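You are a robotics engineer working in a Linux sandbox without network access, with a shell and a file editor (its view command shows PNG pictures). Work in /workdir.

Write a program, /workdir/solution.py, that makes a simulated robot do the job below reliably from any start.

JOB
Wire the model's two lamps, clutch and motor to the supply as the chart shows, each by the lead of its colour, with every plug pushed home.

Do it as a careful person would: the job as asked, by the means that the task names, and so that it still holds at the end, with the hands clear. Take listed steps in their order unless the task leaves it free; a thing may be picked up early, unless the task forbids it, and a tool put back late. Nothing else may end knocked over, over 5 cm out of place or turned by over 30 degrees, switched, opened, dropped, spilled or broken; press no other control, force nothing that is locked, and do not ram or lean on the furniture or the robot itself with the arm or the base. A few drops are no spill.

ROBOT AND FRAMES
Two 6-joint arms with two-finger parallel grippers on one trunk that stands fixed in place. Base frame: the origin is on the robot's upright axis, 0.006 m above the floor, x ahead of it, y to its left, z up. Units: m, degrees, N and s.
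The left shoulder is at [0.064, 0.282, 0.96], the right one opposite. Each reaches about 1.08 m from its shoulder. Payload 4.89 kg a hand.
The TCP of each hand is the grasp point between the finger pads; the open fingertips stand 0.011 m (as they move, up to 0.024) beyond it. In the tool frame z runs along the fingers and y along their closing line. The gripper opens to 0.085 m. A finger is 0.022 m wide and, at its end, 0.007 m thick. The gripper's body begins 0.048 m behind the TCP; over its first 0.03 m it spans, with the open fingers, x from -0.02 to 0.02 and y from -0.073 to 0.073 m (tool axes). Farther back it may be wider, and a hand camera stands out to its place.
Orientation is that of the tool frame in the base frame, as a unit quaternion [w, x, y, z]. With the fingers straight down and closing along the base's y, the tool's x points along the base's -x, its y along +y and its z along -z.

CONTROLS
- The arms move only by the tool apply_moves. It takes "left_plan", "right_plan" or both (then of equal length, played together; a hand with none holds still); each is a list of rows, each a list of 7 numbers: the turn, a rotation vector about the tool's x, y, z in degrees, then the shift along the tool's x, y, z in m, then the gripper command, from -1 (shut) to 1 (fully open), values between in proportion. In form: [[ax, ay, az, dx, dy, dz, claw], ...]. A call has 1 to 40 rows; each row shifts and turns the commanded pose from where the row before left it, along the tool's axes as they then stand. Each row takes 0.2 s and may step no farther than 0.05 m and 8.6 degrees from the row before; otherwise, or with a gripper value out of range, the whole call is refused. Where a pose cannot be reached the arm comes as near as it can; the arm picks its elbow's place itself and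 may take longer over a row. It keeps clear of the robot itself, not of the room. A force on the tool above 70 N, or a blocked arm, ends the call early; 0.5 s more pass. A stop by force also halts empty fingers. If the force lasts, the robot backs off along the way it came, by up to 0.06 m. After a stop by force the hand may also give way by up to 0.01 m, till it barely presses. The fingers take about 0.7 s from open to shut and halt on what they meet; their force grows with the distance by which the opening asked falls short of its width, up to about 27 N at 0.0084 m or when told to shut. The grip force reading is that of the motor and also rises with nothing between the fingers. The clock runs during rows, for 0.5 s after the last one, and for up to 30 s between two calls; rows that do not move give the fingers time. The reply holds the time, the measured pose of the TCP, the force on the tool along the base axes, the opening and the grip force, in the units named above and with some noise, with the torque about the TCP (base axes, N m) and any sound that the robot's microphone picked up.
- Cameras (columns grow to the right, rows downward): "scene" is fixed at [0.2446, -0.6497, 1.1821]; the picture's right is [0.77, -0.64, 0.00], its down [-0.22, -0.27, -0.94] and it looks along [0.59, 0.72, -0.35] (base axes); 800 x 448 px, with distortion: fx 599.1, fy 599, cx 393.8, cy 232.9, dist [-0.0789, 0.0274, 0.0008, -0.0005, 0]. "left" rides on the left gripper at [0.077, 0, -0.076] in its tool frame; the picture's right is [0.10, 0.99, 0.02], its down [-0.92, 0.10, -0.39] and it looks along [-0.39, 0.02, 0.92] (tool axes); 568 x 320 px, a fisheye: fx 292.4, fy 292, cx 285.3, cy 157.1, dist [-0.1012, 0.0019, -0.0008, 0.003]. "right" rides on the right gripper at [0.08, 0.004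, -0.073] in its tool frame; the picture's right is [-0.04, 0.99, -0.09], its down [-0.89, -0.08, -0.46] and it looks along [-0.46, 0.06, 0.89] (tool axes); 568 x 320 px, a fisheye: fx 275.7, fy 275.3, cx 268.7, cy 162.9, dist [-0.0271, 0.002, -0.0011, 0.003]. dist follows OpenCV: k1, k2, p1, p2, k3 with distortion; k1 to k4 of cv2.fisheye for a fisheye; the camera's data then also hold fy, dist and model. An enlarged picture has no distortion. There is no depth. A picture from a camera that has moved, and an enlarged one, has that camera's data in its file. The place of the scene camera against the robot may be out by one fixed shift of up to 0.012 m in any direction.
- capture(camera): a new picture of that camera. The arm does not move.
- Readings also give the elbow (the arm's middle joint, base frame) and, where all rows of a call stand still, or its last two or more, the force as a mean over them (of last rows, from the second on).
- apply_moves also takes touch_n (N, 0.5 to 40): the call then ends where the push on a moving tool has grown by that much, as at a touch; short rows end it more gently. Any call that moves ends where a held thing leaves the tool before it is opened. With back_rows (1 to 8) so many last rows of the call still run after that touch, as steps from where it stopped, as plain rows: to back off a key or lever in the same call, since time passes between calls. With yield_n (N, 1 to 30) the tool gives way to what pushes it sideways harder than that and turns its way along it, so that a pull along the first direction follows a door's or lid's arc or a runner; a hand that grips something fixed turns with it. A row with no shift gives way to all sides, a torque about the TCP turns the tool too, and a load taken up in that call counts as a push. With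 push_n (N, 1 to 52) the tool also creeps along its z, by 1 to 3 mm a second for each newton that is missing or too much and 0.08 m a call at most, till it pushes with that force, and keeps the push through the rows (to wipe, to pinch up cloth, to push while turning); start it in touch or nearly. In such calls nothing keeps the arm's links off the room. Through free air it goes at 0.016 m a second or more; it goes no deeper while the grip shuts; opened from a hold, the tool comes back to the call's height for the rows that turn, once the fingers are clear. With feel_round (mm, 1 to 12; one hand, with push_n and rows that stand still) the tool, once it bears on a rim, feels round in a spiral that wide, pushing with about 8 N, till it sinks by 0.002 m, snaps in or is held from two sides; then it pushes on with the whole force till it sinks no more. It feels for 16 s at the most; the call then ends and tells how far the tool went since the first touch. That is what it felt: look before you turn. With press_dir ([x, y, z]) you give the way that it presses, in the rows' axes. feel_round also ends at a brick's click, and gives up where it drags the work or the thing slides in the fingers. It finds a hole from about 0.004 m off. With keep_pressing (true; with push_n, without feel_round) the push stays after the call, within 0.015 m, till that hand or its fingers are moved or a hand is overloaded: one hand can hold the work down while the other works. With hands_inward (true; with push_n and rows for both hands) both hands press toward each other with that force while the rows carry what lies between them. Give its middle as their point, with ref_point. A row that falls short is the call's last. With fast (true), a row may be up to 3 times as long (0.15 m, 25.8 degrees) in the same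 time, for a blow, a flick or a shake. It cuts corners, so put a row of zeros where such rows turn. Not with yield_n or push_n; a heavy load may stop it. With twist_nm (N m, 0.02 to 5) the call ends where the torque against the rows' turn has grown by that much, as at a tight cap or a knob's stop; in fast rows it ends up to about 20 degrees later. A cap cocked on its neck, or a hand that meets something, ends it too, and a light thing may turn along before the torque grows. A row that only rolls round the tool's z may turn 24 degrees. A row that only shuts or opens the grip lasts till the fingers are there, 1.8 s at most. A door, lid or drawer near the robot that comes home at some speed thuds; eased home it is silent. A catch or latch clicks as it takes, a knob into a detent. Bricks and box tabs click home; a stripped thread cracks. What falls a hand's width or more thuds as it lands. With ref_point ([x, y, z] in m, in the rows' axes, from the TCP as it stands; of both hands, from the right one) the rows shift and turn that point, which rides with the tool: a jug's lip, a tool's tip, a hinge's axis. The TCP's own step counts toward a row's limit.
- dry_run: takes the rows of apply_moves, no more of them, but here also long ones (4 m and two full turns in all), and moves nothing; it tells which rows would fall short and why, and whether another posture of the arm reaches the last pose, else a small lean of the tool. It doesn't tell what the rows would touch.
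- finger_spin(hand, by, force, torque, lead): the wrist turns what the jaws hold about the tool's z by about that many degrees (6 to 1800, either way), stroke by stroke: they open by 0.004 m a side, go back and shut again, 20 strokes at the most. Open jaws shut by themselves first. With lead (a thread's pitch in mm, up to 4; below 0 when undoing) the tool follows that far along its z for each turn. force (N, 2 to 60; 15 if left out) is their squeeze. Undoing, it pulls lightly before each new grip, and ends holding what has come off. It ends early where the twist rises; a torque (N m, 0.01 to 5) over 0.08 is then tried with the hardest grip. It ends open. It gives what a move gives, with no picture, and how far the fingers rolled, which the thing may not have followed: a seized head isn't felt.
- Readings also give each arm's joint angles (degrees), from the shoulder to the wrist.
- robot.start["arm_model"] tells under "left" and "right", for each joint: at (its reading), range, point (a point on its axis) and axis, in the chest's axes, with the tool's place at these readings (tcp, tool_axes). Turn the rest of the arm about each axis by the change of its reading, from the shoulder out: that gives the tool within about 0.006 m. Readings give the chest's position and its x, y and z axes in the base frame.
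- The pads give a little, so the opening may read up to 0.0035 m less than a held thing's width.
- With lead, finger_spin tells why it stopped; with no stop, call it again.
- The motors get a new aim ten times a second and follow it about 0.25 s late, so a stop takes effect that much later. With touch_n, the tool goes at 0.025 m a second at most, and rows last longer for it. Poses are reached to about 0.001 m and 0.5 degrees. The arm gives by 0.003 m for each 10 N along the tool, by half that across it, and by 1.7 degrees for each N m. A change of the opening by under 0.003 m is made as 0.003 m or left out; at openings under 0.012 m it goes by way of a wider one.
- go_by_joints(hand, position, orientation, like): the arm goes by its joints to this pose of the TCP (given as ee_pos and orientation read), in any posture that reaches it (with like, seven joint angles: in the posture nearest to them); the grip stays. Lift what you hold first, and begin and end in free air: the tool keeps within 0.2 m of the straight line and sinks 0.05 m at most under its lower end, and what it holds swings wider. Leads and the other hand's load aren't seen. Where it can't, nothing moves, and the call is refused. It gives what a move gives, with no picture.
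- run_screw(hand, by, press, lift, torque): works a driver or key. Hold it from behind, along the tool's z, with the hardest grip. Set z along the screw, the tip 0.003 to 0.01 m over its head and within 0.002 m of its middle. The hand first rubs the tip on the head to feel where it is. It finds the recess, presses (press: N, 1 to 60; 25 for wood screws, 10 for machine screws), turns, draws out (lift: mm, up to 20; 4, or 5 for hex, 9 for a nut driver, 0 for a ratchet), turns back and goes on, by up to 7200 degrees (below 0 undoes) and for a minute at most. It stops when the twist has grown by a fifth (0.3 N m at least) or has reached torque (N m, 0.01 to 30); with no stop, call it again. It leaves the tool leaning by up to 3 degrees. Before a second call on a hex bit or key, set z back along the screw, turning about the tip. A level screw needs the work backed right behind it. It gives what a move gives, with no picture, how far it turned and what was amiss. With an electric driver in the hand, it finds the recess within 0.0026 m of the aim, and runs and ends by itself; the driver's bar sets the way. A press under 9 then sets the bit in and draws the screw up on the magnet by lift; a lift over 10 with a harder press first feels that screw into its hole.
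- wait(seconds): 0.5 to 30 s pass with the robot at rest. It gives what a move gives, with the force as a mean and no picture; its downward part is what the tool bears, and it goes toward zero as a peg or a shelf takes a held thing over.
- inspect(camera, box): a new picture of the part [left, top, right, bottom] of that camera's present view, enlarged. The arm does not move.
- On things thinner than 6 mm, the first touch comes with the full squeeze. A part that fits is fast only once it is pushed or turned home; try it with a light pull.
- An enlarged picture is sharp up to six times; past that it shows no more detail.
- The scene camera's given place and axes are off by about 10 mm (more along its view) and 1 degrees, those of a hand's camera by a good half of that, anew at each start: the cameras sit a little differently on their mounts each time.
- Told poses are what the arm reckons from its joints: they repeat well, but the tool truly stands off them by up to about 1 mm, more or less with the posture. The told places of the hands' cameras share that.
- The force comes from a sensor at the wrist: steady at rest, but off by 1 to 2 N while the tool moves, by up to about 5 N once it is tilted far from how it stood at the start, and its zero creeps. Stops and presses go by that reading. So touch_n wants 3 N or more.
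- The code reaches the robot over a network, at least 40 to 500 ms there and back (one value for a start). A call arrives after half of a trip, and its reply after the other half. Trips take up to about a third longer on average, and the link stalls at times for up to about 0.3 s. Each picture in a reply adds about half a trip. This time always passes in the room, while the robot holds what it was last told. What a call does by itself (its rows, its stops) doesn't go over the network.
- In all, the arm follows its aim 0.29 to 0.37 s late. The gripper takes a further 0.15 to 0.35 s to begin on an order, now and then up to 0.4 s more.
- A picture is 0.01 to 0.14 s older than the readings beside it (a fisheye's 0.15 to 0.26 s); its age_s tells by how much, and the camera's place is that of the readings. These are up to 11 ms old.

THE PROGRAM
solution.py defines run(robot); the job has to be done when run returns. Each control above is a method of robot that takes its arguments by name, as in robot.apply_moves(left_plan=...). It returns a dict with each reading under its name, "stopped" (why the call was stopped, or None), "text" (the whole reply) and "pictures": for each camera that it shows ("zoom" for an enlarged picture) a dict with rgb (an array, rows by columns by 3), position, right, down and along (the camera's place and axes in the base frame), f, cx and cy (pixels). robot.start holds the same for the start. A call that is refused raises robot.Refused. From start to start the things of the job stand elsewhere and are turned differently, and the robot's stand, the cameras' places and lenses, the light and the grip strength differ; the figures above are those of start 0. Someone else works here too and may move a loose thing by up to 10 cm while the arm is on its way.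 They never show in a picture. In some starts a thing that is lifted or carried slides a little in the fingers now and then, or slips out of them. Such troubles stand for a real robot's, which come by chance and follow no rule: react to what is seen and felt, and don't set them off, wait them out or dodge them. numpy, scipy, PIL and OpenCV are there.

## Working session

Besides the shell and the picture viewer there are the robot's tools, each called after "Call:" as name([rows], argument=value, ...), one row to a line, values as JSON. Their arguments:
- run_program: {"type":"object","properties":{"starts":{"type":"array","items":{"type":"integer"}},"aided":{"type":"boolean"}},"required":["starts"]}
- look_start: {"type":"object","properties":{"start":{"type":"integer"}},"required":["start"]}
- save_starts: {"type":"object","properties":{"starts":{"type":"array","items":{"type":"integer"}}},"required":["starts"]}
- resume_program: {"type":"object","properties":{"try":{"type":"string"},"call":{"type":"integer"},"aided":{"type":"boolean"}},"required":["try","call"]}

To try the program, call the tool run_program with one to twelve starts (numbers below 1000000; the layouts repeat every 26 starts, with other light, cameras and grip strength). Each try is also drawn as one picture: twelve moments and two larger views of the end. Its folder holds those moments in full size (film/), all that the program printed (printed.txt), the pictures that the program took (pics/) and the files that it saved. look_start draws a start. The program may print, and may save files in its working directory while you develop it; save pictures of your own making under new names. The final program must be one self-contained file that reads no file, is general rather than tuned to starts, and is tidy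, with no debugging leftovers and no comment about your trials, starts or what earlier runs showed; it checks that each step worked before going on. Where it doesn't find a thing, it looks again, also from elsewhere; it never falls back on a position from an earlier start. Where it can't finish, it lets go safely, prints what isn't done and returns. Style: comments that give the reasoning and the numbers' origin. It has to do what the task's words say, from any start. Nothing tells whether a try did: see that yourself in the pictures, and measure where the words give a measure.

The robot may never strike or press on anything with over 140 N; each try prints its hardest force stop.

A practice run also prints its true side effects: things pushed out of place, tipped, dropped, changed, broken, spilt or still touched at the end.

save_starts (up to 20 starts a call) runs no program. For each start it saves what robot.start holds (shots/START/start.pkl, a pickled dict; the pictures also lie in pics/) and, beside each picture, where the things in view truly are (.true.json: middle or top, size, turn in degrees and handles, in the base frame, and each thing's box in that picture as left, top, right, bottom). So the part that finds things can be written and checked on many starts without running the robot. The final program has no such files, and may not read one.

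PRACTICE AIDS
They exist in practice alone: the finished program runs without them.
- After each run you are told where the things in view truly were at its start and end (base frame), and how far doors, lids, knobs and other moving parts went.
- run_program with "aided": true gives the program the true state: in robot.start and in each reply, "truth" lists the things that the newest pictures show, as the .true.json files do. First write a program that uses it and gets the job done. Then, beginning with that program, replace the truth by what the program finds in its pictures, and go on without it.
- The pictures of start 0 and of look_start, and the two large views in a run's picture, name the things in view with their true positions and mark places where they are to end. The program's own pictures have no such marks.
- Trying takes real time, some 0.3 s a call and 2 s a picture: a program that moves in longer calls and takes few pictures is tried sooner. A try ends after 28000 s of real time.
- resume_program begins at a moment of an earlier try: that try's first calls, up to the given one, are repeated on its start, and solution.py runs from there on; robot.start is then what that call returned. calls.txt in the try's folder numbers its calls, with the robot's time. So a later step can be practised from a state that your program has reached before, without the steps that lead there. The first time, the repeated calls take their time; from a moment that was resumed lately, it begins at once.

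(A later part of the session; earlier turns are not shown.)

Call:
run_program(starts=[303,313,317,320,326,332,341,352,361,375,387,396])

```text
start 303: the program ran to its end; ended at 860 s after 354 calls; force stops 0; side effects: none; picture: runs/022_start303/film.png
truly, at the start (base frame, m): red lead middle [0.835, 0.327, 0.739]; red plug middle [0.964, 0.349, 0.744], turned -90.0 degrees; red plug middle [0.947, 0.277, 0.744], turned -94.0 degrees; yellow lead middle [0.647, 0.301, 0.739]; yellow plug middle [0.762, 0.377, 0.744], turned -68.0 degrees; yellow plug middle [0.763, 0.228, 0.744], turned -111.0 degrees; blue lead middle [0.863, -0.352, 0.74]; blue plug middle [0.972, -0.29, 0.744], turned -71.0 degrees; blue plug middle [0.984, -0.337, 0.744], turned -72.0 degrees; green lead middle [0.815, -0.364, 0.743]; green plug middle [0.931, -0.403, 0.744], turned -122.0 degrees; green plug middle [0.908, -0.45, 0.744], turned -120.0 degrees
truly, at the end (base frame, m): red lead middle [0.725, 0.07, 0.761]; red plug middle [0.823, -0.029, 0.765], turned -89.0 degrees; red plug middle [0.82, 0.17, 0.765], turned -89.0 degrees; yellow lead middle [0.726, 0.002, 0.753]; yellow plug middle [0.824, -0.074, 0.765], turned -89.0 degrees; yellow plug middle [0.821, 0.086, 0.765], turned -89.0 degrees; blue lead middle [0.739, -0.091, 0.754]; blue plug middle [0.825, -0.19, 0.765], turned -89.0 degrees; blue plug middle [0.822, 0.015, 0.765], turned -89.0 degrees; green lead middle [0.779, -0.198, 0.752]; green plug middle [0.824, -0.119, 0.765], turned -89.0 degrees; green plug middle [0.827, -0.274, 0.765], turned -90.0 degrees
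The blue lead: something lies under the fingers.
The blue lead: the fingers do not hold the plug.
The blue lead: the plug did not come along.
The blue lead: something lies under the fingers.
All eight plugs are home.

start 313: the program ran to its end; ended at 703 s after 296 calls; force stops 0; side effects: none; picture: runs/022_start313/film.png
truly, at the start (base frame, m): red lead middle [0.916, 0.448, 0.737]; red plug middle [1.029, 0.43, 0.742], turned -125.0 degrees; red plug middle [1.024, 0.369, 0.742], turned -114.0 degrees; yellow lead middle [0.918, 0.249, 0.783]; yellow plug middle [1.026, 0.241, 0.744], turned -101.0 degrees; yellow plug middle [0.987, 0.192, 0.742], turned -93.0 degrees; blue lead middle [0.747, -0.364, 0.737]; blue plug middle [0.869, -0.346, 0.742], turned -86.0 degrees; blue plug middle [0.863, -0.423, 0.742], turned -114.0 degrees; green lead middle [0.63, -0.515, 0.737]; green plug middle [0.675, -0.398, 0.742], turned -43.0 degrees; green plug middle [0.766, -0.475, 0.742], turned -65.0 degrees
truly, at the end (base frame, m): red lead middle [0.736, 0.107, 0.758]; red plug middle [0.82, -0.004, 0.763], turned -97.0 degrees; red plug middle [0.844, 0.194, 0.763], turned -97.0 degrees; yellow lead middle [0.789, 0.033, 0.779]; yellow plug middle [0.834, 0.111, 0.763], turned -97.0 degrees; yellow plug middle [0.816, -0.048, 0.763], turned -90.0 degrees; blue lead middle [0.72, -0.051, 0.759]; blue plug middle [0.802, -0.163, 0.763], turned -97.0 degrees; blue plug middle [0.826, 0.041, 0.763], turned -97.0 degrees; green lead middle [0.704, -0.155, 0.749]; green plug middle [0.792, -0.246, 0.763], turned -97.0 degrees; green plug middle [0.81, -0.093, 0.763], turned -97.0 degrees
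All eight plugs are home.

start 317: the program ran to its end; ended at 855 s after 324 calls; force stops 0; side effects: none; picture: runs/022_start317/film.png
truly, at the start (base frame, m): red lead middle [0.808, 0.383, 0.734]; red plug middle [0.902, 0.464, 0.738], turned -61.0 degrees; red plug middle [0.925, 0.422, 0.738], turned -61.0 degrees; yellow lead middle [0.784, 0.301, 0.737]; yellow plug middle [0.879, 0.358, 0.738], turned -89.0 degrees; yellow plug middle [0.917, 0.262, 0.738], turned -100.0 degrees; blue lead middle [0.915, -0.304, 0.734]; blue plug middle [0.954, -0.2, 0.738], turned -59.0 degrees; blue plug middle [1.025, -0.231, 0.738], turned -61.0 degrees; green lead middle [0.882, -0.359, 0.735]; green plug middle [0.996, -0.372, 0.738], turned -122.0 degrees; green plug middle [0.991, -0.435, 0.738], turned -117.0 degrees
truly, at the end (base frame, m): red lead middle [0.768, 0.115, 0.751]; red plug middle [0.833, 0.207, 0.759], turned -90.0 degrees; red plug middle [0.831, 0.007, 0.759], turned 83.0 degrees; yellow lead middle [0.77, 0.091, 0.754]; yellow plug middle [0.832, 0.123, 0.759], turned -91.0 degrees; yellow plug middle [0.83, -0.036, 0.759], turned 78.0 degrees; blue lead middle [0.752, -0.045, 0.755]; blue plug middle [0.831, 0.051, 0.759], turned -90.0 degrees; blue plug middle [0.828, -0.152, 0.759], turned -91.0 degrees; green lead middle [0.784, -0.176, 0.752]; green plug middle [0.829, -0.08, 0.759], turned -90.0 degrees; green plug middle [0.827, -0.236, 0.759], turned -91.0 degrees
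All eight plugs are home.

start 320: the program ran to its end; ended at 585 s after 238 calls; force stops 0; side effects: none; picture: runs/022_start320/film.png
truly, at the start (base frame, m): red lead middle [0.836, 0.176, 0.735]; red plug middle [0.951, 0.158, 0.74], turned -117.0 degrees; red plug middle [0.95, 0.12, 0.74], turned -108.0 degrees; yellow lead middle [0.694, 0.015, 0.734]; yellow plug middle [0.822, 0.033, 0.74], turned -86.0 degrees; yellow plug middle [0.79, -0.068, 0.74], turned -123.0 degrees; blue lead middle [0.711, -0.572, 0.735]; blue plug middle [0.828, -0.647, 0.74], turned -134.0 degrees; blue plug middle [0.732, -0.689, 0.74], turned -139.0 degrees; green lead middle [0.693, -0.72, 0.735]; green plug middle [0.83, -0.701, 0.74], turned -92.0 degrees; green plug middle [0.782, -0.808, 0.74], turned -111.0 degrees
truly, at the end (base frame, m): red lead middle [0.773, -0.171, 0.759]; red plug middle [0.876, -0.084, 0.761], turned -103.0 degrees; red plug middle [0.829, -0.278, 0.761], turned -104.0 degrees; yellow lead middle [0.743, -0.223, 0.748]; yellow plug middle [0.819, -0.321, 0.761], turned -104.0 degrees; yellow plug middle [0.856, -0.165, 0.761], turned -103.0 degrees; blue lead middle [0.725, -0.314, 0.759]; blue plug middle [0.791, -0.434, 0.761], turned -104.0 degrees; blue plug middle [0.838, -0.235, 0.761], turned -103.0 degrees; green lead middle [0.71, -0.401, 0.758]; green plug middle [0.808, -0.363, 0.761], turned -104.0 degrees; green plug middle [0.772, -0.515, 0.761], turned -104.0 degrees
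All eight plugs are home.

start 326: the program ran to its end; ended at 610 s after 236 calls; force stops 0; side effects: none; picture: runs/022_start326/film.png
truly, at the start (base frame, m): red lead middle [0.918, 0.211, 0.734]; red plug middle [1.026, 0.28, 0.738], turned -77.0 degrees; red plug middle [1.046, 0.159, 0.738], turned -100.0 degrees; yellow lead middle [0.704, 0.166, 0.734]; yellow plug middle [0.827, 0.188, 0.738], turned -101.0 degrees; yellow plug middle [0.803, 0.065, 0.738], turned -125.0 degrees; blue lead middle [0.656, -0.367, 0.734]; blue plug middle [0.727, -0.492, 0.738], turned -129.0 degrees; blue plug middle [0.68, -0.44, 0.739], turned -138.0 degrees; green lead middle [0.589, -0.703, 0.736]; green plug middle [0.713, -0.654, 0.738], turned -66.0 degrees; green plug middle [0.668, -0.639, 0.738], turned -42.0 degrees; wiring chart middle [1.022, -0.365, 0.896], turned -87.0 degrees
truly, at the end (base frame, m): red lead middle [0.734, -0.092, 0.749]; red plug middle [0.829, 0.003, 0.759], turned -100.0 degrees; red plug middle [0.793, -0.194, 0.759], turned -100.0 degrees; yellow lead middle [0.709, -0.145, 0.747]; yellow plug middle [0.785, -0.237, 0.759], turned -101.0 degrees; yellow plug middle [0.814, -0.08, 0.759], turned -100.0 degrees; blue lead middle [0.678, -0.231, 0.742]; blue plug middle [0.801, -0.152, 0.759], turned -100.0 degrees; blue plug middle [0.764, -0.351, 0.759], turned -101.0 degrees; green lead middle [0.651, -0.335, 0.744]; green plug middle [0.777, -0.279, 0.759], turned -101.0 degrees; green plug middle [0.749, -0.434, 0.759], turned -100.0 degrees
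All eight plugs are home.

start 332: the program ran to its end; ended at 673 s after 249 calls; force stops 0; side effects: none; picture: runs/022_start332/film.png
truly, at the start (base frame, m): red lead middle [0.926, 0.25, 0.745]; red plug middle [1.016, 0.324, 0.75], turned -60.0 degrees; red plug middle [1.064, 0.206, 0.75], turned -104.0 degrees; yellow lead middle [0.646, 0.22, 0.745]; yellow plug middle [0.757, 0.251, 0.75], turned -52.0 degrees; yellow plug middle [0.752, 0.207, 0.75], turned -126.0 degrees; blue lead middle [0.671, -0.27, 0.745]; blue plug middle [0.776, -0.31, 0.75], turned -130.0 degrees; blue plug middle [0.77, -0.356, 0.75], turned -129.0 degrees; green lead middle [0.747, -0.49, 0.745]; green plug middle [0.883, -0.502, 0.75], turned -108.0 degrees; green plug middle [0.826, -0.585, 0.75], turned -117.0 degrees
truly, at the end (base frame, m): red lead middle [0.768, 0.074, 0.767]; red plug middle [0.854, 0.174, 0.771], turned -94.0 degrees; red plug middle [0.837, -0.025, 0.771], turned -95.0 degrees; yellow lead middle [0.749, 0.016, 0.758]; yellow plug middle [0.833, -0.069, 0.771], turned -95.0 degrees; yellow plug middle [0.847, 0.09, 0.771], turned -95.0 degrees; blue lead middle [0.741, -0.076, 0.763]; blue plug middle [0.823, -0.184, 0.771], turned -95.0 degrees; blue plug middle [0.841, 0.018, 0.771], turned -95.0 degrees; green lead middle [0.74, -0.166, 0.769]; green plug middle [0.829, -0.112, 0.771], turned -95.0 degrees; green plug middle [0.816, -0.268, 0.771], turned -95.0 degrees
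All eight plugs are home.

start 341: the program ran to its end; ended at 624 s after 247 calls; force stops 0; side effects: none; picture: runs/022_start341/film.png
truly, at the start (base frame, m): red lead middle [0.624, 0.511, 0.741]; red plug middle [0.754, 0.53, 0.746], turned -87.0 degrees; red plug middle [0.734, 0.476, 0.746], turned -91.0 degrees; yellow lead middle [0.61, 0.385, 0.741]; yellow plug middle [0.743, 0.39, 0.746], turned -92.0 degrees; yellow plug middle [0.716, 0.365, 0.746], turned -86.0 degrees; blue lead middle [0.941, -0.258, 0.741]; blue plug middle [1.024, -0.146, 0.746], turned -44.0 degrees; blue plug middle [1.056, -0.235, 0.746], turned -59.0 degrees; green lead middle [0.72, -0.257, 0.741]; green plug middle [0.846, -0.269, 0.746], turned -95.0 degrees; green plug middle [0.821, -0.325, 0.746], turned -119.0 degrees
truly, at the end (base frame, m): red lead middle [0.703, 0.191, 0.762]; red plug middle [0.808, 0.101, 0.767], turned -83.0 degrees; red plug middle [0.784, 0.299, 0.767], turned -83.0 degrees; yellow lead middle [0.708, 0.123, 0.754]; yellow plug middle [0.813, 0.057, 0.767], turned -83.0 degrees; yellow plug middle [0.794, 0.216, 0.767], turned -83.0 degrees; blue lead middle [0.719, 0.031, 0.763]; blue plug middle [0.826, -0.058, 0.767], turned -83.0 degrees; blue plug middle [0.802, 0.145, 0.767], turned -83.0 degrees; green lead middle [0.781, -0.049, 0.753]; green plug middle [0.818, 0.013, 0.767], turned -83.0 degrees; green plug middle [0.836, -0.141, 0.767], turned -84.0 degrees
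All eight plugs are home.

start 352: the program ran to its end; ended at 541 s after 232 calls; force stops 0; side effects: none; picture: runs/022_start352/film.png
truly, at the start (base frame, m): red lead middle [0.918, 0.211, 0.734]; red plug middle [1.026, 0.28, 0.738], turned -77.0 degrees; red plug middle [1.046, 0.16, 0.738], turned -100.0 degrees; yellow lead middle [0.704, 0.166, 0.734]; yellow plug middle [0.827, 0.188, 0.738], turned -101.0 degrees; yellow plug middle [0.803, 0.065, 0.738], turned -125.0 degrees; blue lead middle [0.656, -0.367, 0.734]; blue plug middle [0.727, -0.492, 0.738], turned -129.0 degrees; blue plug middle [0.68, -0.44, 0.739], turned -138.0 degrees; green lead middle [0.59, -0.703, 0.736]; green plug middle [0.713, -0.654, 0.738], turned -66.0 degrees; green plug middle [0.668, -0.639, 0.738], turned -42.0 degrees
truly, at the end (base frame, m): red lead middle [0.732, -0.091, 0.751]; red plug middle [0.829, 0.003, 0.759], turned -100.0 degrees; red plug middle [0.793, -0.194, 0.759], turned -100.0 degrees; yellow lead middle [0.708, -0.144, 0.748]; yellow plug middle [0.785, -0.236, 0.759], turned -101.0 degrees; yellow plug middle [0.814, -0.08, 0.759], turned -100.0 degrees; blue lead middle [0.678, -0.23, 0.742]; blue plug middle [0.801, -0.151, 0.759], turned -100.0 degrees; blue plug middle [0.764, -0.351, 0.759], turned -101.0 degrees; green lead middle [0.651, -0.335, 0.744]; green plug middle [0.777, -0.279, 0.759], turned -100.0 degrees; green plug middle [0.749, -0.434, 0.759], turned -100.0 degrees
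All eight plugs are home.

start 361: the program ran to its end; ended at 538 s after 236 calls; force stops 0; side effects: none; picture: runs/022_start361/film.png
truly, at the start (base frame, m): red lead middle [0.597, 0.517, 0.745]; red plug middle [0.713, 0.557, 0.75], turned -82.0 degrees; red plug middle [0.716, 0.531, 0.75], turned -62.0 degrees; yellow lead middle [0.651, 0.346, 0.745]; yellow plug middle [0.689, 0.457, 0.75], turned -36.0 degrees; yellow plug middle [0.761, 0.427, 0.75], turned -46.0 degrees; blue lead middle [0.786, -0.266, 0.745]; blue plug middle [0.791, -0.146, 0.75], turned 3.0 degrees; blue plug middle [0.856, -0.162, 0.75], turned -26.0 degrees; green lead middle [0.976, -0.26, 0.745]; green plug middle [0.955, -0.166, 0.75], turned -17.0 degrees; green plug middle [1.05, -0.126, 0.75], turned -15.0 degrees
truly, at the end (base frame, m): red lead middle [0.687, 0.243, 0.767]; red plug middle [0.798, 0.161, 0.771], turned -80.0 degrees; red plug middle [0.764, 0.358, 0.771], turned -80.0 degrees; yellow lead middle [0.698, 0.177, 0.756]; yellow plug middle [0.806, 0.118, 0.771], turned -80.0 degrees; yellow plug middle [0.778, 0.275, 0.771], turned -80.0 degrees; blue lead middle [0.724, 0.089, 0.759]; blue plug middle [0.826, 0.003, 0.771], turned -80.0 degrees; blue plug middle [0.791, 0.204, 0.771], turned -80.0 degrees; green lead middle [0.734, -0.021, 0.76]; green plug middle [0.84, -0.079, 0.771], turned -80.0 degrees; green plug middle [0.813, 0.074, 0.771], turned -80.0 degrees
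All eight plugs are home.

start 375: the program ran to its end; ended at 690 s after 240 calls; force stops 0; side effects: none; picture: runs/022_start375/film.png
truly, at the start (base frame, m): red lead middle [0.844, 0.621, 0.736]; red plug middle [0.966, 0.59, 0.74], turned -119.0 degrees; red plug middle [0.942, 0.548, 0.74], turned -119.0 degrees; yellow lead middle [0.719, 0.589, 0.735]; yellow plug middle [0.851, 0.607, 0.74], turned -101.0 degrees; yellow plug middle [0.825, 0.529, 0.74], turned -88.0 degrees; blue lead middle [0.752, -0.037, 0.735]; blue plug middle [0.874, -0.075, 0.74], turned -107.0 degrees; blue plug middle [0.838, -0.124, 0.74], turned -124.0 degrees; green lead middle [0.851, -0.237, 0.735]; green plug middle [0.944, -0.146, 0.74], turned -63.0 degrees; green plug middle [0.988, -0.267, 0.74], turned -91.0 degrees
truly, at the end (base frame, m): red lead middle [0.716, 0.337, 0.754]; red plug middle [0.821, 0.258, 0.761], turned -80.0 degrees; red plug middle [0.785, 0.453, 0.761], turned -79.0 degrees; yellow lead middle [0.707, 0.281, 0.758]; yellow plug middle [0.829, 0.213, 0.761], turned -79.0 degrees; yellow plug middle [0.8, 0.371, 0.761], turned -79.0 degrees; blue lead middle [0.739, 0.183, 0.754]; blue plug middle [0.85, 0.1, 0.761], turned -80.0 degrees; blue plug middle [0.812, 0.302, 0.761], turned -79.0 degrees; green lead middle [0.754, 0.078, 0.749]; green plug middle [0.865, 0.017, 0.761], turned -80.0 degrees; green plug middle [0.837, 0.168, 0.761], turned -79.0 degrees
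All eight plugs are home.

start 387: the program ran to its end; ended at 624 s after 239 calls; force stops 0; side effects: none; picture: runs/022_start387/film.png
truly, at the start (base frame, m): red lead middle [0.597, 0.517, 0.745]; red plug middle [0.713, 0.557, 0.75], turned -82.0 degrees; red plug middle [0.716, 0.531, 0.75], turned -62.0 degrees; yellow lead middle [0.651, 0.346, 0.745]; yellow plug middle [0.689, 0.457, 0.75], turned -36.0 degrees; yellow plug middle [0.761, 0.427, 0.75], turned -46.0 degrees; blue lead middle [0.786, -0.266, 0.745]; blue plug middle [0.791, -0.146, 0.75], turned 3.0 degrees; blue plug middle [0.856, -0.162, 0.75], turned -26.0 degrees; green lead middle [0.976, -0.26, 0.745]; green plug middle [0.955, -0.166, 0.75], turned -17.0 degrees; green plug middle [1.05, -0.126, 0.75], turned -15.0 degrees
truly, at the end (base frame, m): red lead middle [0.687, 0.244, 0.767]; red plug middle [0.798, 0.161, 0.771], turned -81.0 degrees; red plug middle [0.764, 0.358, 0.771], turned -80.0 degrees; yellow lead middle [0.698, 0.177, 0.756]; yellow plug middle [0.806, 0.118, 0.771], turned -80.0 degrees; yellow plug middle [0.778, 0.275, 0.771], turned -80.0 degrees; blue lead middle [0.724, 0.089, 0.758]; blue plug middle [0.826, 0.003, 0.771], turned -81.0 degrees; blue plug middle [0.791, 0.204, 0.771], turned -80.0 degrees; green lead middle [0.734, -0.02, 0.761]; green plug middle [0.84, -0.079, 0.771], turned -80.0 degrees; green plug middle [0.814, 0.074, 0.771], turned -80.0 degrees
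All eight plugs are home.

start 396: the program ran to its end; ended at 700 s after 273 calls; force stops 0; side effects: none; picture: runs/022_start396/film.png
truly, at the start (base frame, m): red lead middle [0.858, 0.403, 0.751]; red plug middle [0.962, 0.493, 0.756], turned -56.0 degrees; red plug middle [0.975, 0.409, 0.756], turned -61.0 degrees; yellow lead middle [0.756, 0.243, 0.751]; yellow plug middle [0.746, 0.355, 0.756], turned -31.0 degrees; yellow plug middle [0.851, 0.346, 0.756], turned -46.0 degrees; blue lead middle [0.848, -0.297, 0.751]; blue plug middle [0.941, -0.229, 0.756], turned -69.0 degrees; blue plug middle [0.98, -0.276, 0.756], turned -77.0 degrees; green lead middle [0.697, -0.397, 0.751]; green plug middle [0.811, -0.463, 0.756], turned -129.0 degrees; green plug middle [0.78, -0.466, 0.756], turned -107.0 degrees
truly, at the end (base frame, m): red lead middle [0.716, 0.125, 0.775]; red plug middle [0.8, 0.231, 0.777], turned -91.0 degrees; red plug middle [0.793, 0.032, 0.777], turned -92.0 degrees; yellow lead middle [0.702, 0.064, 0.765]; yellow plug middle [0.793, -0.013, 0.777], turned -92.0 degrees; yellow plug middle [0.798, 0.147, 0.777], turned -91.0 degrees; blue lead middle [0.717, -0.015, 0.771]; blue plug middle [0.796, 0.076, 0.777], turned -92.0 degrees; blue plug middle [0.79, -0.128, 0.777], turned -92.0 degrees; green lead middle [0.691, -0.131, 0.763]; green plug middle [0.787, -0.212, 0.777], turned -92.0 degrees; green plug middle [0.792, -0.057, 0.777], turned -91.0 degrees
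All eight plugs are home.
```

```bash
cd /workdir && md5sum solution.py && wc -l solution.py && ls runs | tail -15 && ls runs/022_start303 runs/022_start303/film
```

```text
609dd997e0ec737756078f0a6176e781  solution.py
1630 solution.py
021_start256
021_start265
021_start277
022_start303
022_start313
022_start317
022_start320
022_start326
022_start332
022_start341
022_start352
022_start361
022_start375
022_start387
022_start396
runs/022_start303:
calls.txt
film
film.png
pics
printed.txt
solution.py

runs/022_start303/film:
00_0s.png
01_28s.png
02_53s.png
03_99s.png
04_127s.png
05_177s.png
06_233s.png
07_304s.png
08_390s.png
09_545s.png
10_673s.png
11_860s.png
```

```bash
cd /workdir && sed -n 1,420p solution.py
```

```text
"""Wire the model's lamps, clutch and motor to the supply as the chart shows.

The hand cameras find the row of sockets, calibrate themselves on it and read the
chart. Each plug is then taken from above, measured in the fingers, lined up with its
socket and pushed until it snaps home. A plug that cannot be taken well where it lies is
first drawn to a free place. At the end every socket is looked at again, and a plug that
stands out is pressed home from behind.

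Lengths are in metres, angles in degrees and forces in newtons.
"""
import contextlib
import functools
import itertools
from collections import namedtuple

import cv2
import numpy as np
from scipy import ndimage
from scipy.optimize import least_squares
from scipy.spatial.transform import Rotation

UP = np.array([0.0, 0.0, 1.0])


class Failed(Exception):
    """A step did not work; the caller may try again or give up."""


# ---------------------------------------------------------------- geometry

def unit(v):
    v = np.asarray(v, float)
    return v / np.linalg.norm(v, axis=-1, keepdims=True)


def wrap(angle):
    return (angle + 180.0) % 360.0 - 180.0


def heading(v):
    return float(np.degrees(np.arctan2(v[1], v[0])))


def frame(yaw, pitch=0.0, roll=0.0):
    """Columns ahead, left and up of a thing that heads to yaw, its nose raised by pitch."""
    return Rotation.from_euler("ZXY", [yaw, roll, -pitch], degrees=True).as_matrix()


def ahead(yaw):
    return frame(yaw)[:, 0]


class Pose(namedtuple("Pose", "p yaw tilt lean", defaults=(0.0,))):
    """A pose of the tool. With all angles zero the fingers point down and the camera
    is on the robot's side; tilt swings the fingertips ahead and lean to the left."""

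    @property
    def axes(self):
        return frame(self.yaw, self.tilt, self.lean) @ np.diag([-1.0, 1.0, -1.0])

    def moved(self, shift):
        return self._replace(p=self.p + shift)

    def backed(self, distance):
        return self.moved(-distance * self.axes[:, 2])

    def toward(self, other, share):
        return Pose(*(a + (b - a) * share for a, b in zip(self, other)))


class Box(namedtuple("Box", "middle axes half")):
    """A box by its middle, its axes (as columns) and its half sizes along them."""

    def distance(self, points):
        """How far points lie outside the box; negative inside."""
        out = np.abs((points - self.middle) @ self.axes) - self.half
        return np.linalg.norm(np.maximum(out, 0), axis=-1) + np.minimum(out.max(-1), 0)

    def corners(self):
        signs = np.array(list(itertools.product((-1, 1), repeat=3)))
        return self.middle + (signs * self.half) @ self.axes.T

    def hides(self, eye, points):
        """Whether the box cuts the lines of sight from eye to points."""
        start, run = (eye - self.middle) @ self.axes, (points - eye) @ self.axes + 1e-12
        low, high = (-self.half - start) / run, (self.half - start) / run
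        enter, leave = np.minimum(low, high).max(-1), np.maximum(low, high).min(-1)
        return (enter < leave) & (enter < 1) & (leave > 0)


class View:
    """An enlarged (pinhole) picture, placed by the told camera pose and a correction
    of the camera's mount (rotation vector and shift, in the camera's own axes)."""

    def __init__(self, picture, correction=np.zeros(6)):
        self.picture = picture
        self.rgb = picture["rgb"]
        self.f = picture["f"]
        self.centre = np.array([picture["cx"], picture["cy"]])
        told = np.column_stack([picture[k] for k in ("right", "down", "along")])
        self.axes = told @ Rotation.from_rotvec(correction[:3]).as_matrix()
        self.eye = np.asarray(picture["position"]) + told @ correction[3:]

    def project(self, points):
        local = (np.asarray(points) - self.eye) @ self.axes
        return local[..., :2] / np.maximum(local[..., 2:], 1e-3) * self.f + self.centre

    def shows(self, points, margin=0):
        uv = self.project(points)
        size = np.array(self.rgb.shape[1::-1])
        return np.all((uv >= margin) & (uv <= size - 1 - margin), axis=-1)

    def rays(self, uv):
        xy = (np.asarray(uv, float) - self.centre) / self.f
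        return unit(np.concatenate([xy, np.ones_like(xy[..., :1])], -1) @ self.axes.T)

    def on_plane(self, uv, point, normal=UP):
        rays = self.rays(uv)
        with np.errstate(divide="ignore", invalid="ignore"):
            return self.eye + rays * ((point - self.eye) @ normal / (rays @ normal))[..., None]

    def sample(self, image, points):
        """The values of a one-channel image of this view at points in space."""
        return lookup(image, self.project(points))


def lookup(image, uv):
    return ndimage.map_coordinates(image, [uv[..., 1], uv[..., 0]], np.float32, order=1)


def disc(radius):
    size = 2 * int(round(radius)) + 1
    return cv2.getStructuringElement(cv2.MORPH_ELLIPSE, (size, size))


# ---------------------------------------------------------------- one arm

FULL_OPENING = 0.085


def fingertip(opening):
    """How far the fingertips stand beyond the TCP. They swing on a 57 mm link, from the
    given 11 mm when open to 24 mm when nearly shut."""
    return np.sqrt(0.057 ** 2 - (opening / 2 - 0.006) ** 2) - 0.033


class Arm:
    """An arm with its gripper and camera, and their latest readings."""

    def __init__(self, robot, name):
        self.robot, self.name = robot, name
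        self.side = 1 if name == "left" else -1
        self.correction = np.zeros(6)   # of the camera's mount
        self.grey = None                # the bench's colour in this camera
        self.opening = FULL_OPENING     # as asked; width is as measured
        self.holding = None             # a held plug, and the hand's pose when it was seen
        self.unloaded = None            # the force reading before a push
        self.heard = ""                 # the sounds of the last move
        self._measure_links(robot.start)
        self._take(robot.start)
        self.lens = robot.start["pictures"][name]
        camera = View(self.lens)
        self.mount_axes = self.axes.T @ camera.axes
        self.mount_place = self.axes.T @ (camera.eye - self.p)

    def _measure_links(self, start):
        """The lengths that limit the reach, from the robot's own model of the arm."""
        model = start["arm_model"][self.name]
        base, shoulder, _, elbow, wrist1, wrist2, _ = np.array(model["point"])
        across, outward, along = (np.array(model["axis"][i]) for i in (1, 5, 6))
        to_tcp = np.array(model["tcp"]) - wrist2
        self.base = base + start["chest position"]
        self.span = sum(np.linalg.norm(np.cross(b - a, across))
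                        for a, b in ((shoulder, elbow), (elbow, wrist1)))
        self.wrist_aside = (wrist2 - base) @ across
        self.wrist_length, self.tool_length = abs(to_tcp @ outward), abs(to_tcp @ along)

    def _take(self, reply):
        w, x, y, z = reply[self.name + "_orientation"]
        self.axes = Rotation.from_quat([x, y, z, w]).as_matrix()
        self.p = np.array(reply[self.name + "_ee_pos"])
        self.force = np.array(reply[self.name + "_contact_force"])
        self.width = reply[self.name + "_width"]

    @property
    def pose(self):
        level = Rotation.from_matrix(self.axes @ np.diag([-1.0, 1.0, -1.0]))
        yaw, roll, pitch = level.as_euler("ZXY", degrees=True)
        return self.unwound(Pose(self.p.copy(), yaw, -pitch, roll))

    def unwound(self, pose):
        """The pose with its yaw counted within half a turn of the arm's own heading,
        so that the way to it does not cross the last joint's stop."""
        own = heading(pose.p - self.base)
        return pose._replace(yaw=own + wrap(pose.yaw - own))

    def reaches(self, pose, spare=0.008):
        """Whether the elbow stays bent (8 mm short of the full span is 16 degrees) and
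        the last joint 10 degrees short of its stop."""
        along = pose.axes[:, 2]
        wrist = pose.p - self.tool_length * along - self.base
        swing = heading(wrist) - np.degrees(np.arcsin(
            np.clip(self.wrist_aside / np.hypot(*wrist[:2]), -1, 1)))
        across = ahead(swing + 90)
        forearm_end = wrist - self.wrist_length * unit(np.cross(along, across))
        stretch = np.linalg.norm(np.cross(forearm_end, across))
        return 0.25 < stretch < self.span - spare and abs(wrap(pose.yaw - swing)) < 165

    def within_reach(self, pose):
        """The pose, drawn level toward the shoulder as far as it takes to reach it."""
        nearer = -ahead(heading(pose.p - self.base))
        poses = (pose.moved(nearer * distance) for distance in np.arange(0, 0.3, 0.01))
        return next(filter(self.reaches, poses), pose)

    def call(self, control, **arguments):
        try:
            return getattr(self.robot, control)(**arguments)
        except self.robot.Refused as refusal:
            raise Failed(f"the robot refused: {refusal}") from refusal

    def play(self, rows, **options):
        """Run rows of (turn, shift) with the present grip, 40 to a call."""
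        claw = float(np.clip(2 * self.opening / FULL_OPENING - 1, -1, 1))
        self.heard = ""
        for first in range(0, len(rows), 40):
            plan = [[float(x) for x in row] + [claw] for row in rows[first:first + 40]]
            reply = self.call("apply_moves", **{self.name + "_plan": plan}, **options)
            self._take(reply)
            self.heard += "".join(s for s in reply["text"].splitlines() if "heard" in s)
            # Even the 5 mm cable reads 1.5 mm or more, since the pads give 3.5 mm at most.
            if self.holding and self.width < 0.001:
                self.holding = None
                raise Failed("it slipped out of the fingers")
            if reply["stopped"]:
                return reply["stopped"]
        return None

    def go(self, *poses, step=0.04, **options):
        """Move through the poses in straight lines, in rows a little under the limit of
        0.05 m and 8.6 degrees; returns why it stopped early, if it did."""
        rows, here = [], self.pose
        for goal in map(self.unwound, poses):
            turn = np.abs(np.subtract(goal[1:], here[1:])).sum()
            count = int(max(np.linalg.norm(goal.p - here.p) / step, turn / 8)) + 1
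            way = [here.toward(goal, i / count) for i in range(count + 1)]
            for a, b in zip(way, way[1:]):
                spin = Rotation.from_matrix(a.axes.T @ b.axes).as_rotvec(degrees=True)
                rows.append([*spin, *(b.p - a.p) @ a.axes])
            here = goal
        # The arm lags 0.37 s and a picture 0.26 s: one still row more than the call's
        # own 0.5 s lets the next picture show the arm at rest.
        return self.play(rows + [np.zeros(6)], **options)

    def travel(self, *poses, step=0.04):
        """A move through free air, which has to arrive."""
        stopped = self.go(*poses, step=step)
        if np.linalg.norm(self.p - poses[-1].p) > 0.008:
            raise Failed(f"the {self.name} hand did not arrive: {stopped}")

    def grip(self, opening):
        self.opening = opening
        self.play([np.zeros(6)] * 2)

    def viewpoint(self, target, distance, yaw, dip):
        """The pose from which the camera looks at target, dip degrees downward."""
        sight = self.mount_axes[:, 2]
        pose = Pose(np.zeros(3), yaw, 90 - dip - np.degrees(np.arctan2(-sight[0], sight[2])))
        return pose.moved(target - pose.axes @ (distance * sight + self.mount_place))

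    def look(self, target, radius):
        """An enlarged picture of the ball of that radius about target."""
        lens = self.lens
        local = ((target - self.p) @ self.axes - self.mount_place) @ self.mount_axes
        off_axis = np.arctan2(np.hypot(*local[:2]), local[2])
        bent = off_axis * np.polyval([*lens["dist"][::-1], 1], off_axis ** 2)
        size = np.array(lens["rgb"].shape[1::-1])
        middle = [lens["cx"], lens["cy"]] + lens["f"] * bent * unit(local[:2] + 1e-9)
        middle = np.clip(middle, 30, size - 30)
        # The enlargement is always square, so a flat box may ask for more rows than
        # the plain picture has.
        half = np.array([lens["f"] * np.arctan2(radius, np.linalg.norm(local)), 20])
        box = np.r_[np.maximum(middle - half, 0), np.minimum(middle + half, size)]
        reply = self.call("inspect", camera=self.name, box=[int(round(b)) for b in box])
        return View(reply["pictures"]["zoom"], self.correction)


# ---------------------------------------------------------------- the model

SOCKETS = ("the roof lamp", "the clutch", "supply A", "supply B", "supply C", "supply D",
           "the motor", "the footlight")
# The sockets' places along the row of boxes, leftward from the supply's middle. These
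# and all other sizes are measured on the model at its nominal size; each box and plug
# grows about its own middle with the supply's socket pitch.
SOCKET_PLACES = np.array([0.2218, 0.1379, 0.0675, 0.0225, -0.0225, -0.0675, -0.1379, -0.2218])
LOADS, TERMINALS = (0, 1, 6, 7), (2, 3, 4, 5)
SOCKET_HEIGHT = 0.029
SOCKET_RADIUS = 0.004
# The row of boxes, then the lamp, clutch, motor and footlights that stand on it, as
# ranges inward, leftward and upward from the foot of the supply's panel.
RIG_PARTS = (((0, 0.073), (-0.263, 0.263), (0, 0.061)),
             ((0.005, 0.07), (0.197, 0.247), (0.06, 0.142)),
             ((0.01, 0.062), (0.112, 0.164), (0.06, 0.11)),
             ((0.012, 0.06), (-0.175, -0.11), (0.06, 0.11)),
             ((0.015, 0.066), (-0.258, -0.186), (0.06, 0.098)))
# A work bench's usual height. It only seeds the search: a wrong value makes the row
# look larger or smaller, and the calibration then measures the true height.
USUAL_BENCH = 0.74


def dark_dots(view, level):
    """Round dark spots of a socket's size, as points at the given height."""
    grey = cv2.GaussianBlur(view.rgb[..., :2].mean(2).astype(np.float32), (0, 0), 0.7)
    ground = cv2.morphologyEx(grey, cv2.MORPH_CLOSE, disc(9))
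    # The floor under the divisor keeps the grain of dark places from counting.
    darkness = (ground - grey) / np.maximum(ground, 60)
    dots = []
    for outline in cv2.findContours((darkness > 0.35).astype(np.uint8), cv2.RETR_LIST,
                                    cv2.CHAIN_APPROX_NONE)[0]:
        middle, radius = cv2.minEnclosingCircle(outline)
        point = view.on_plane(middle, level * UP)
        depth = (point - view.eye) @ view.axes[:, 2]
        area = cv2.contourArea(outline) + len(outline) / 2 + 1
        if (0.1 < depth < 1 and 0.5 < (radius + 0.5) * depth / view.f / SOCKET_RADIUS < 1.5
                and area > 0.55 * np.pi * (radius + 0.5) ** 2):
            dots.append(point)
    return np.reshape(dots, (-1, 3))


def find_socket_row(view):
    """The eight sockets' rough places, if dots in the view match six of them. Each pair
    of dots is tried as two sockets that lie far apart in a row facing the robot."""
    dots = dark_dots(view, USUAL_BENCH + SOCKET_HEIGHT)
    best, best_score = None, 0
    for a, b in itertools.permutations(dots, 2):
        if a[1] - b[1] < abs(a[0] - b[0]):
            continue
        for i, j in itertools.combinations(range(8), 2):
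            leftward = (a - b) / (SOCKET_PLACES[i] - SOCKET_PLACES[j])
            if j - i < 4 or not 0.8 < np.linalg.norm(leftward) < 1.25:
                continue
            row = a + np.outer(SOCKET_PLACES - SOCKET_PLACES[i], leftward)
            miss = np.linalg.norm(row[:, None] - dots, axis=2).min(1)
            score = np.clip(1 - (miss / 0.008) ** 2, 0, 1).sum()
            if np.sum(miss < 0.006) >= 6 and score > best_score:
                best, best_score = row, score
    return best


def spot_socket(view, guess, inward, reach):
    """The pixel of an empty socket within reach of guess, or None. The panel is
    resampled head-on, so that the socket is a disc of known size."""
    cell = 0.00025
    ticks = np.arange(-reach - 0.008, reach + 0.008, cell)
    grid = guess + ticks[None, :, None] * np.cross(UP, inward) + ticks[:, None, None] * UP
    if not view.shows(grid[::len(ticks) - 1, ::len(ticks) - 1]).all():
        return None
    patch = view.sample(view.rgb[..., :2].mean(2), grid)
    radius = np.hypot(*np.mgrid[-28:29, -28:29]) * cell
    core, ring = radius < 0.0025, (radius > 0.0055) & (radius < 0.0065)
    # The core lies inside the socket's 4 mm radius and the ring outside. The whole core
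    # has to be darker than the whole ring, which no letter is.
    smooth = cv2.GaussianBlur(patch, (0, 0), 2)
    contrast = 1 - ((cv2.dilate(smooth, core.astype(np.uint8)) + 5)
                    / (cv2.erode(smooth, ring.astype(np.uint8)) + 5))[30:-30, 30:-30]
    if contrast.max() < 0.25:
        return None
    row, column = np.add(np.unravel_index(contrast.argmax(), contrast.shape), 30)
    window = np.s_[row - 28:row + 29, column - 28:column + 29]
    shade = patch[window] / np.median(patch[window][ring])
    weight = np.clip(0.85 - shade, 0, 0.45) * (radius < 0.0055)
    return view.project(np.tensordot(weight, grid[window]) / weight.sum())


class Rig:
    """The row of boxes, placed by its eight sockets."""

    def __init__(self, sockets):
        self.sockets = sockets
        leftward, self.middle = np.polyfit(SOCKET_PLACES, sockets, 1)
        self.yaw = heading(leftward) - 90
        self.axes = frame(self.yaw)
        self.inward = self.axes[:, 0]
        supply = list(TERMINALS)
        self.scale = np.polyfit(SOCKET_PLACES[supply], sockets[supply] @ self.axes[:, 1], 1)[0]
        self.bench = self.middle[2] - SOCKET_HEIGHT * self.scale

    def regular(self):
        """Where the sockets would be in an exactly straight and level row."""
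        places = SOCKET_PLACES * np.where(np.isin(range(8), TERMINALS), self.scale, 1)
        return self.middle + np.outer(places, self.axes[:, 1])

    def boxes(self):
        return [Box(self.point(*np.mean(part, 1)), self.axes, np.ptp(part, 1) / 2)
                for part in RIG_PARTS]

    def point(self, inward, left, up):
        """A point given from the foot of the supply's panel."""
        return np.r_[self.middle[:2], self.bench] + self.axes @ [inward, left, up]

    def seated(self, socket, short=0.0):
        """A plug in line with the socket, that much short of home."""
        back = BODY_LENGTH / 2 * self.scale + short
        return Plug(self.sockets[socket] - back * self.inward, self.axes, self.scale)

    def local(self, points):
        """The inverse of point: inward, leftward and upward."""
        return (points - self.point(0, 0, 0)) @ self.axes


def adjust(sightings, sockets):
    """Bundle adjustment: the two cameras' mount corrections and the sockets' places that
    best explain sightings of (camera, picture, sockets, pixels), and the typical miss."""
    def unpack(x):
        return x[:12].reshape(2, 6), x[12:].reshape(8, 3)

    def misses(x):
        corrections, places = unpack(x)
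        out = []
        for camera, picture, indices, pixels in sightings:
            view = View(picture, corrections[camera])
```

View /workdir/runs/022_start303/film.png

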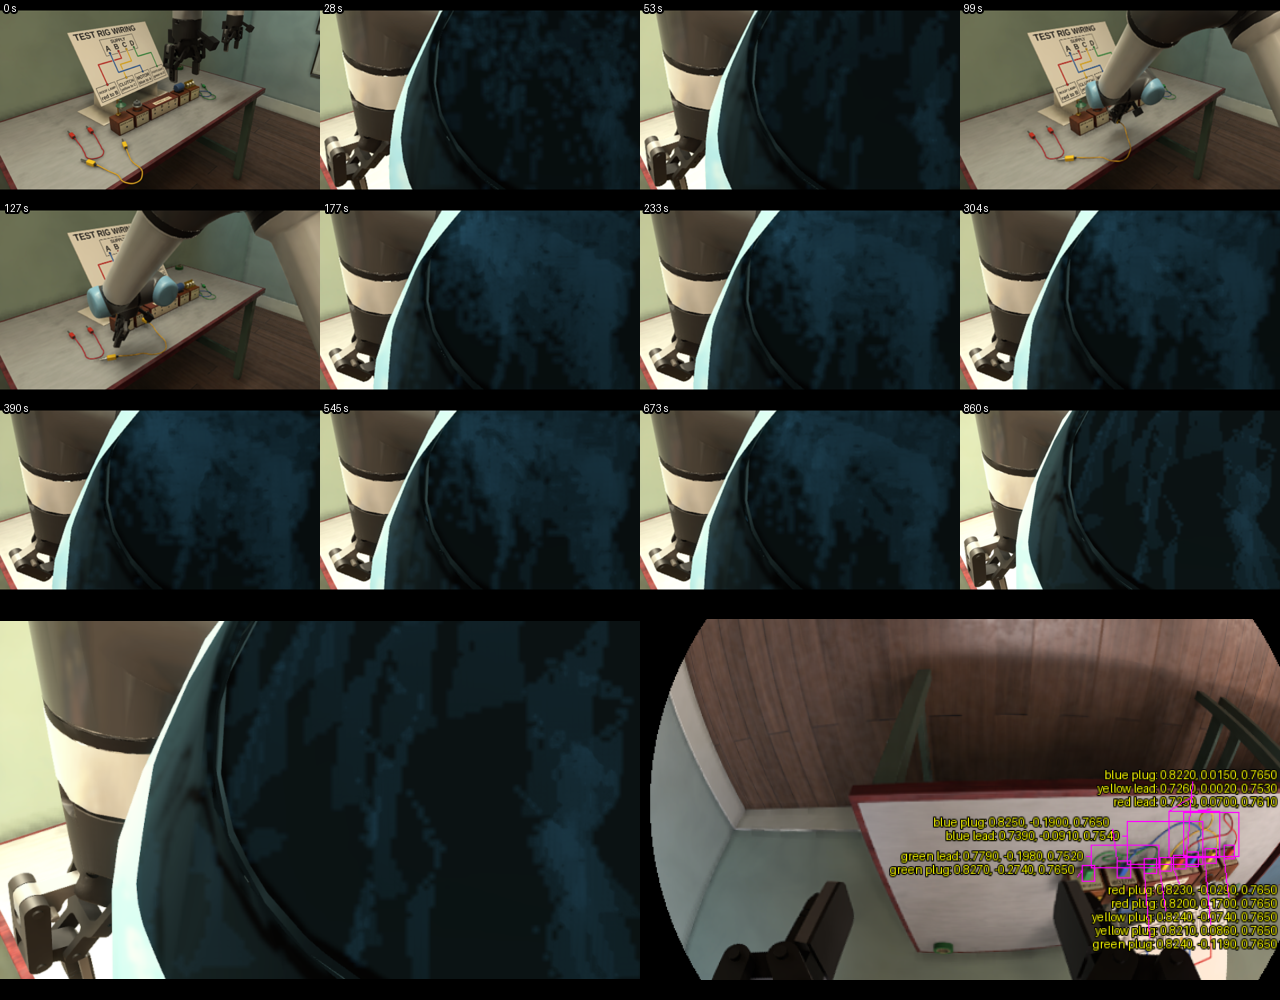

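```bash
cd /workdir && for d in runs/022_*; do echo "== $d"; cmp $d/solution.py solution.py; cat $d/printed.txt; grep -ci "thud" $d/calls.txt; done; ls runs/022_start303/pics | tail -8
```

```text
== runs/022_start303
The blue lead: something lies under the fingers.
The blue lead: the fingers do not hold the plug.
The blue lead: the plug did not come along.
The blue lead: something lies under the fingers.
All eight plugs are home.
0
== runs/022_start313
All eight plugs are home.
0
== runs/022_start317
All eight plugs are home.
0
== runs/022_start320
All eight plugs are home.
0
== runs/022_start326
All eight plugs are home.
0
== runs/022_start332
All eight plugs are home.
0
== runs/022_start341
All eight plugs are home.
0
== runs/022_start352
All eight plugs are home.
0
== runs/022_start361
All eight plugs are home.
0
== runs/022_start375
All eight plugs are home.
0
== runs/022_start387
All eight plugs are home.
0
== runs/022_start396
All eight plugs are home.
0
383_zoom.json
383_zoom.png
394_zoom.json
394_zoom.png
398_zoom.json
398_zoom.png
400_zoom.json
400_zoom.png
```

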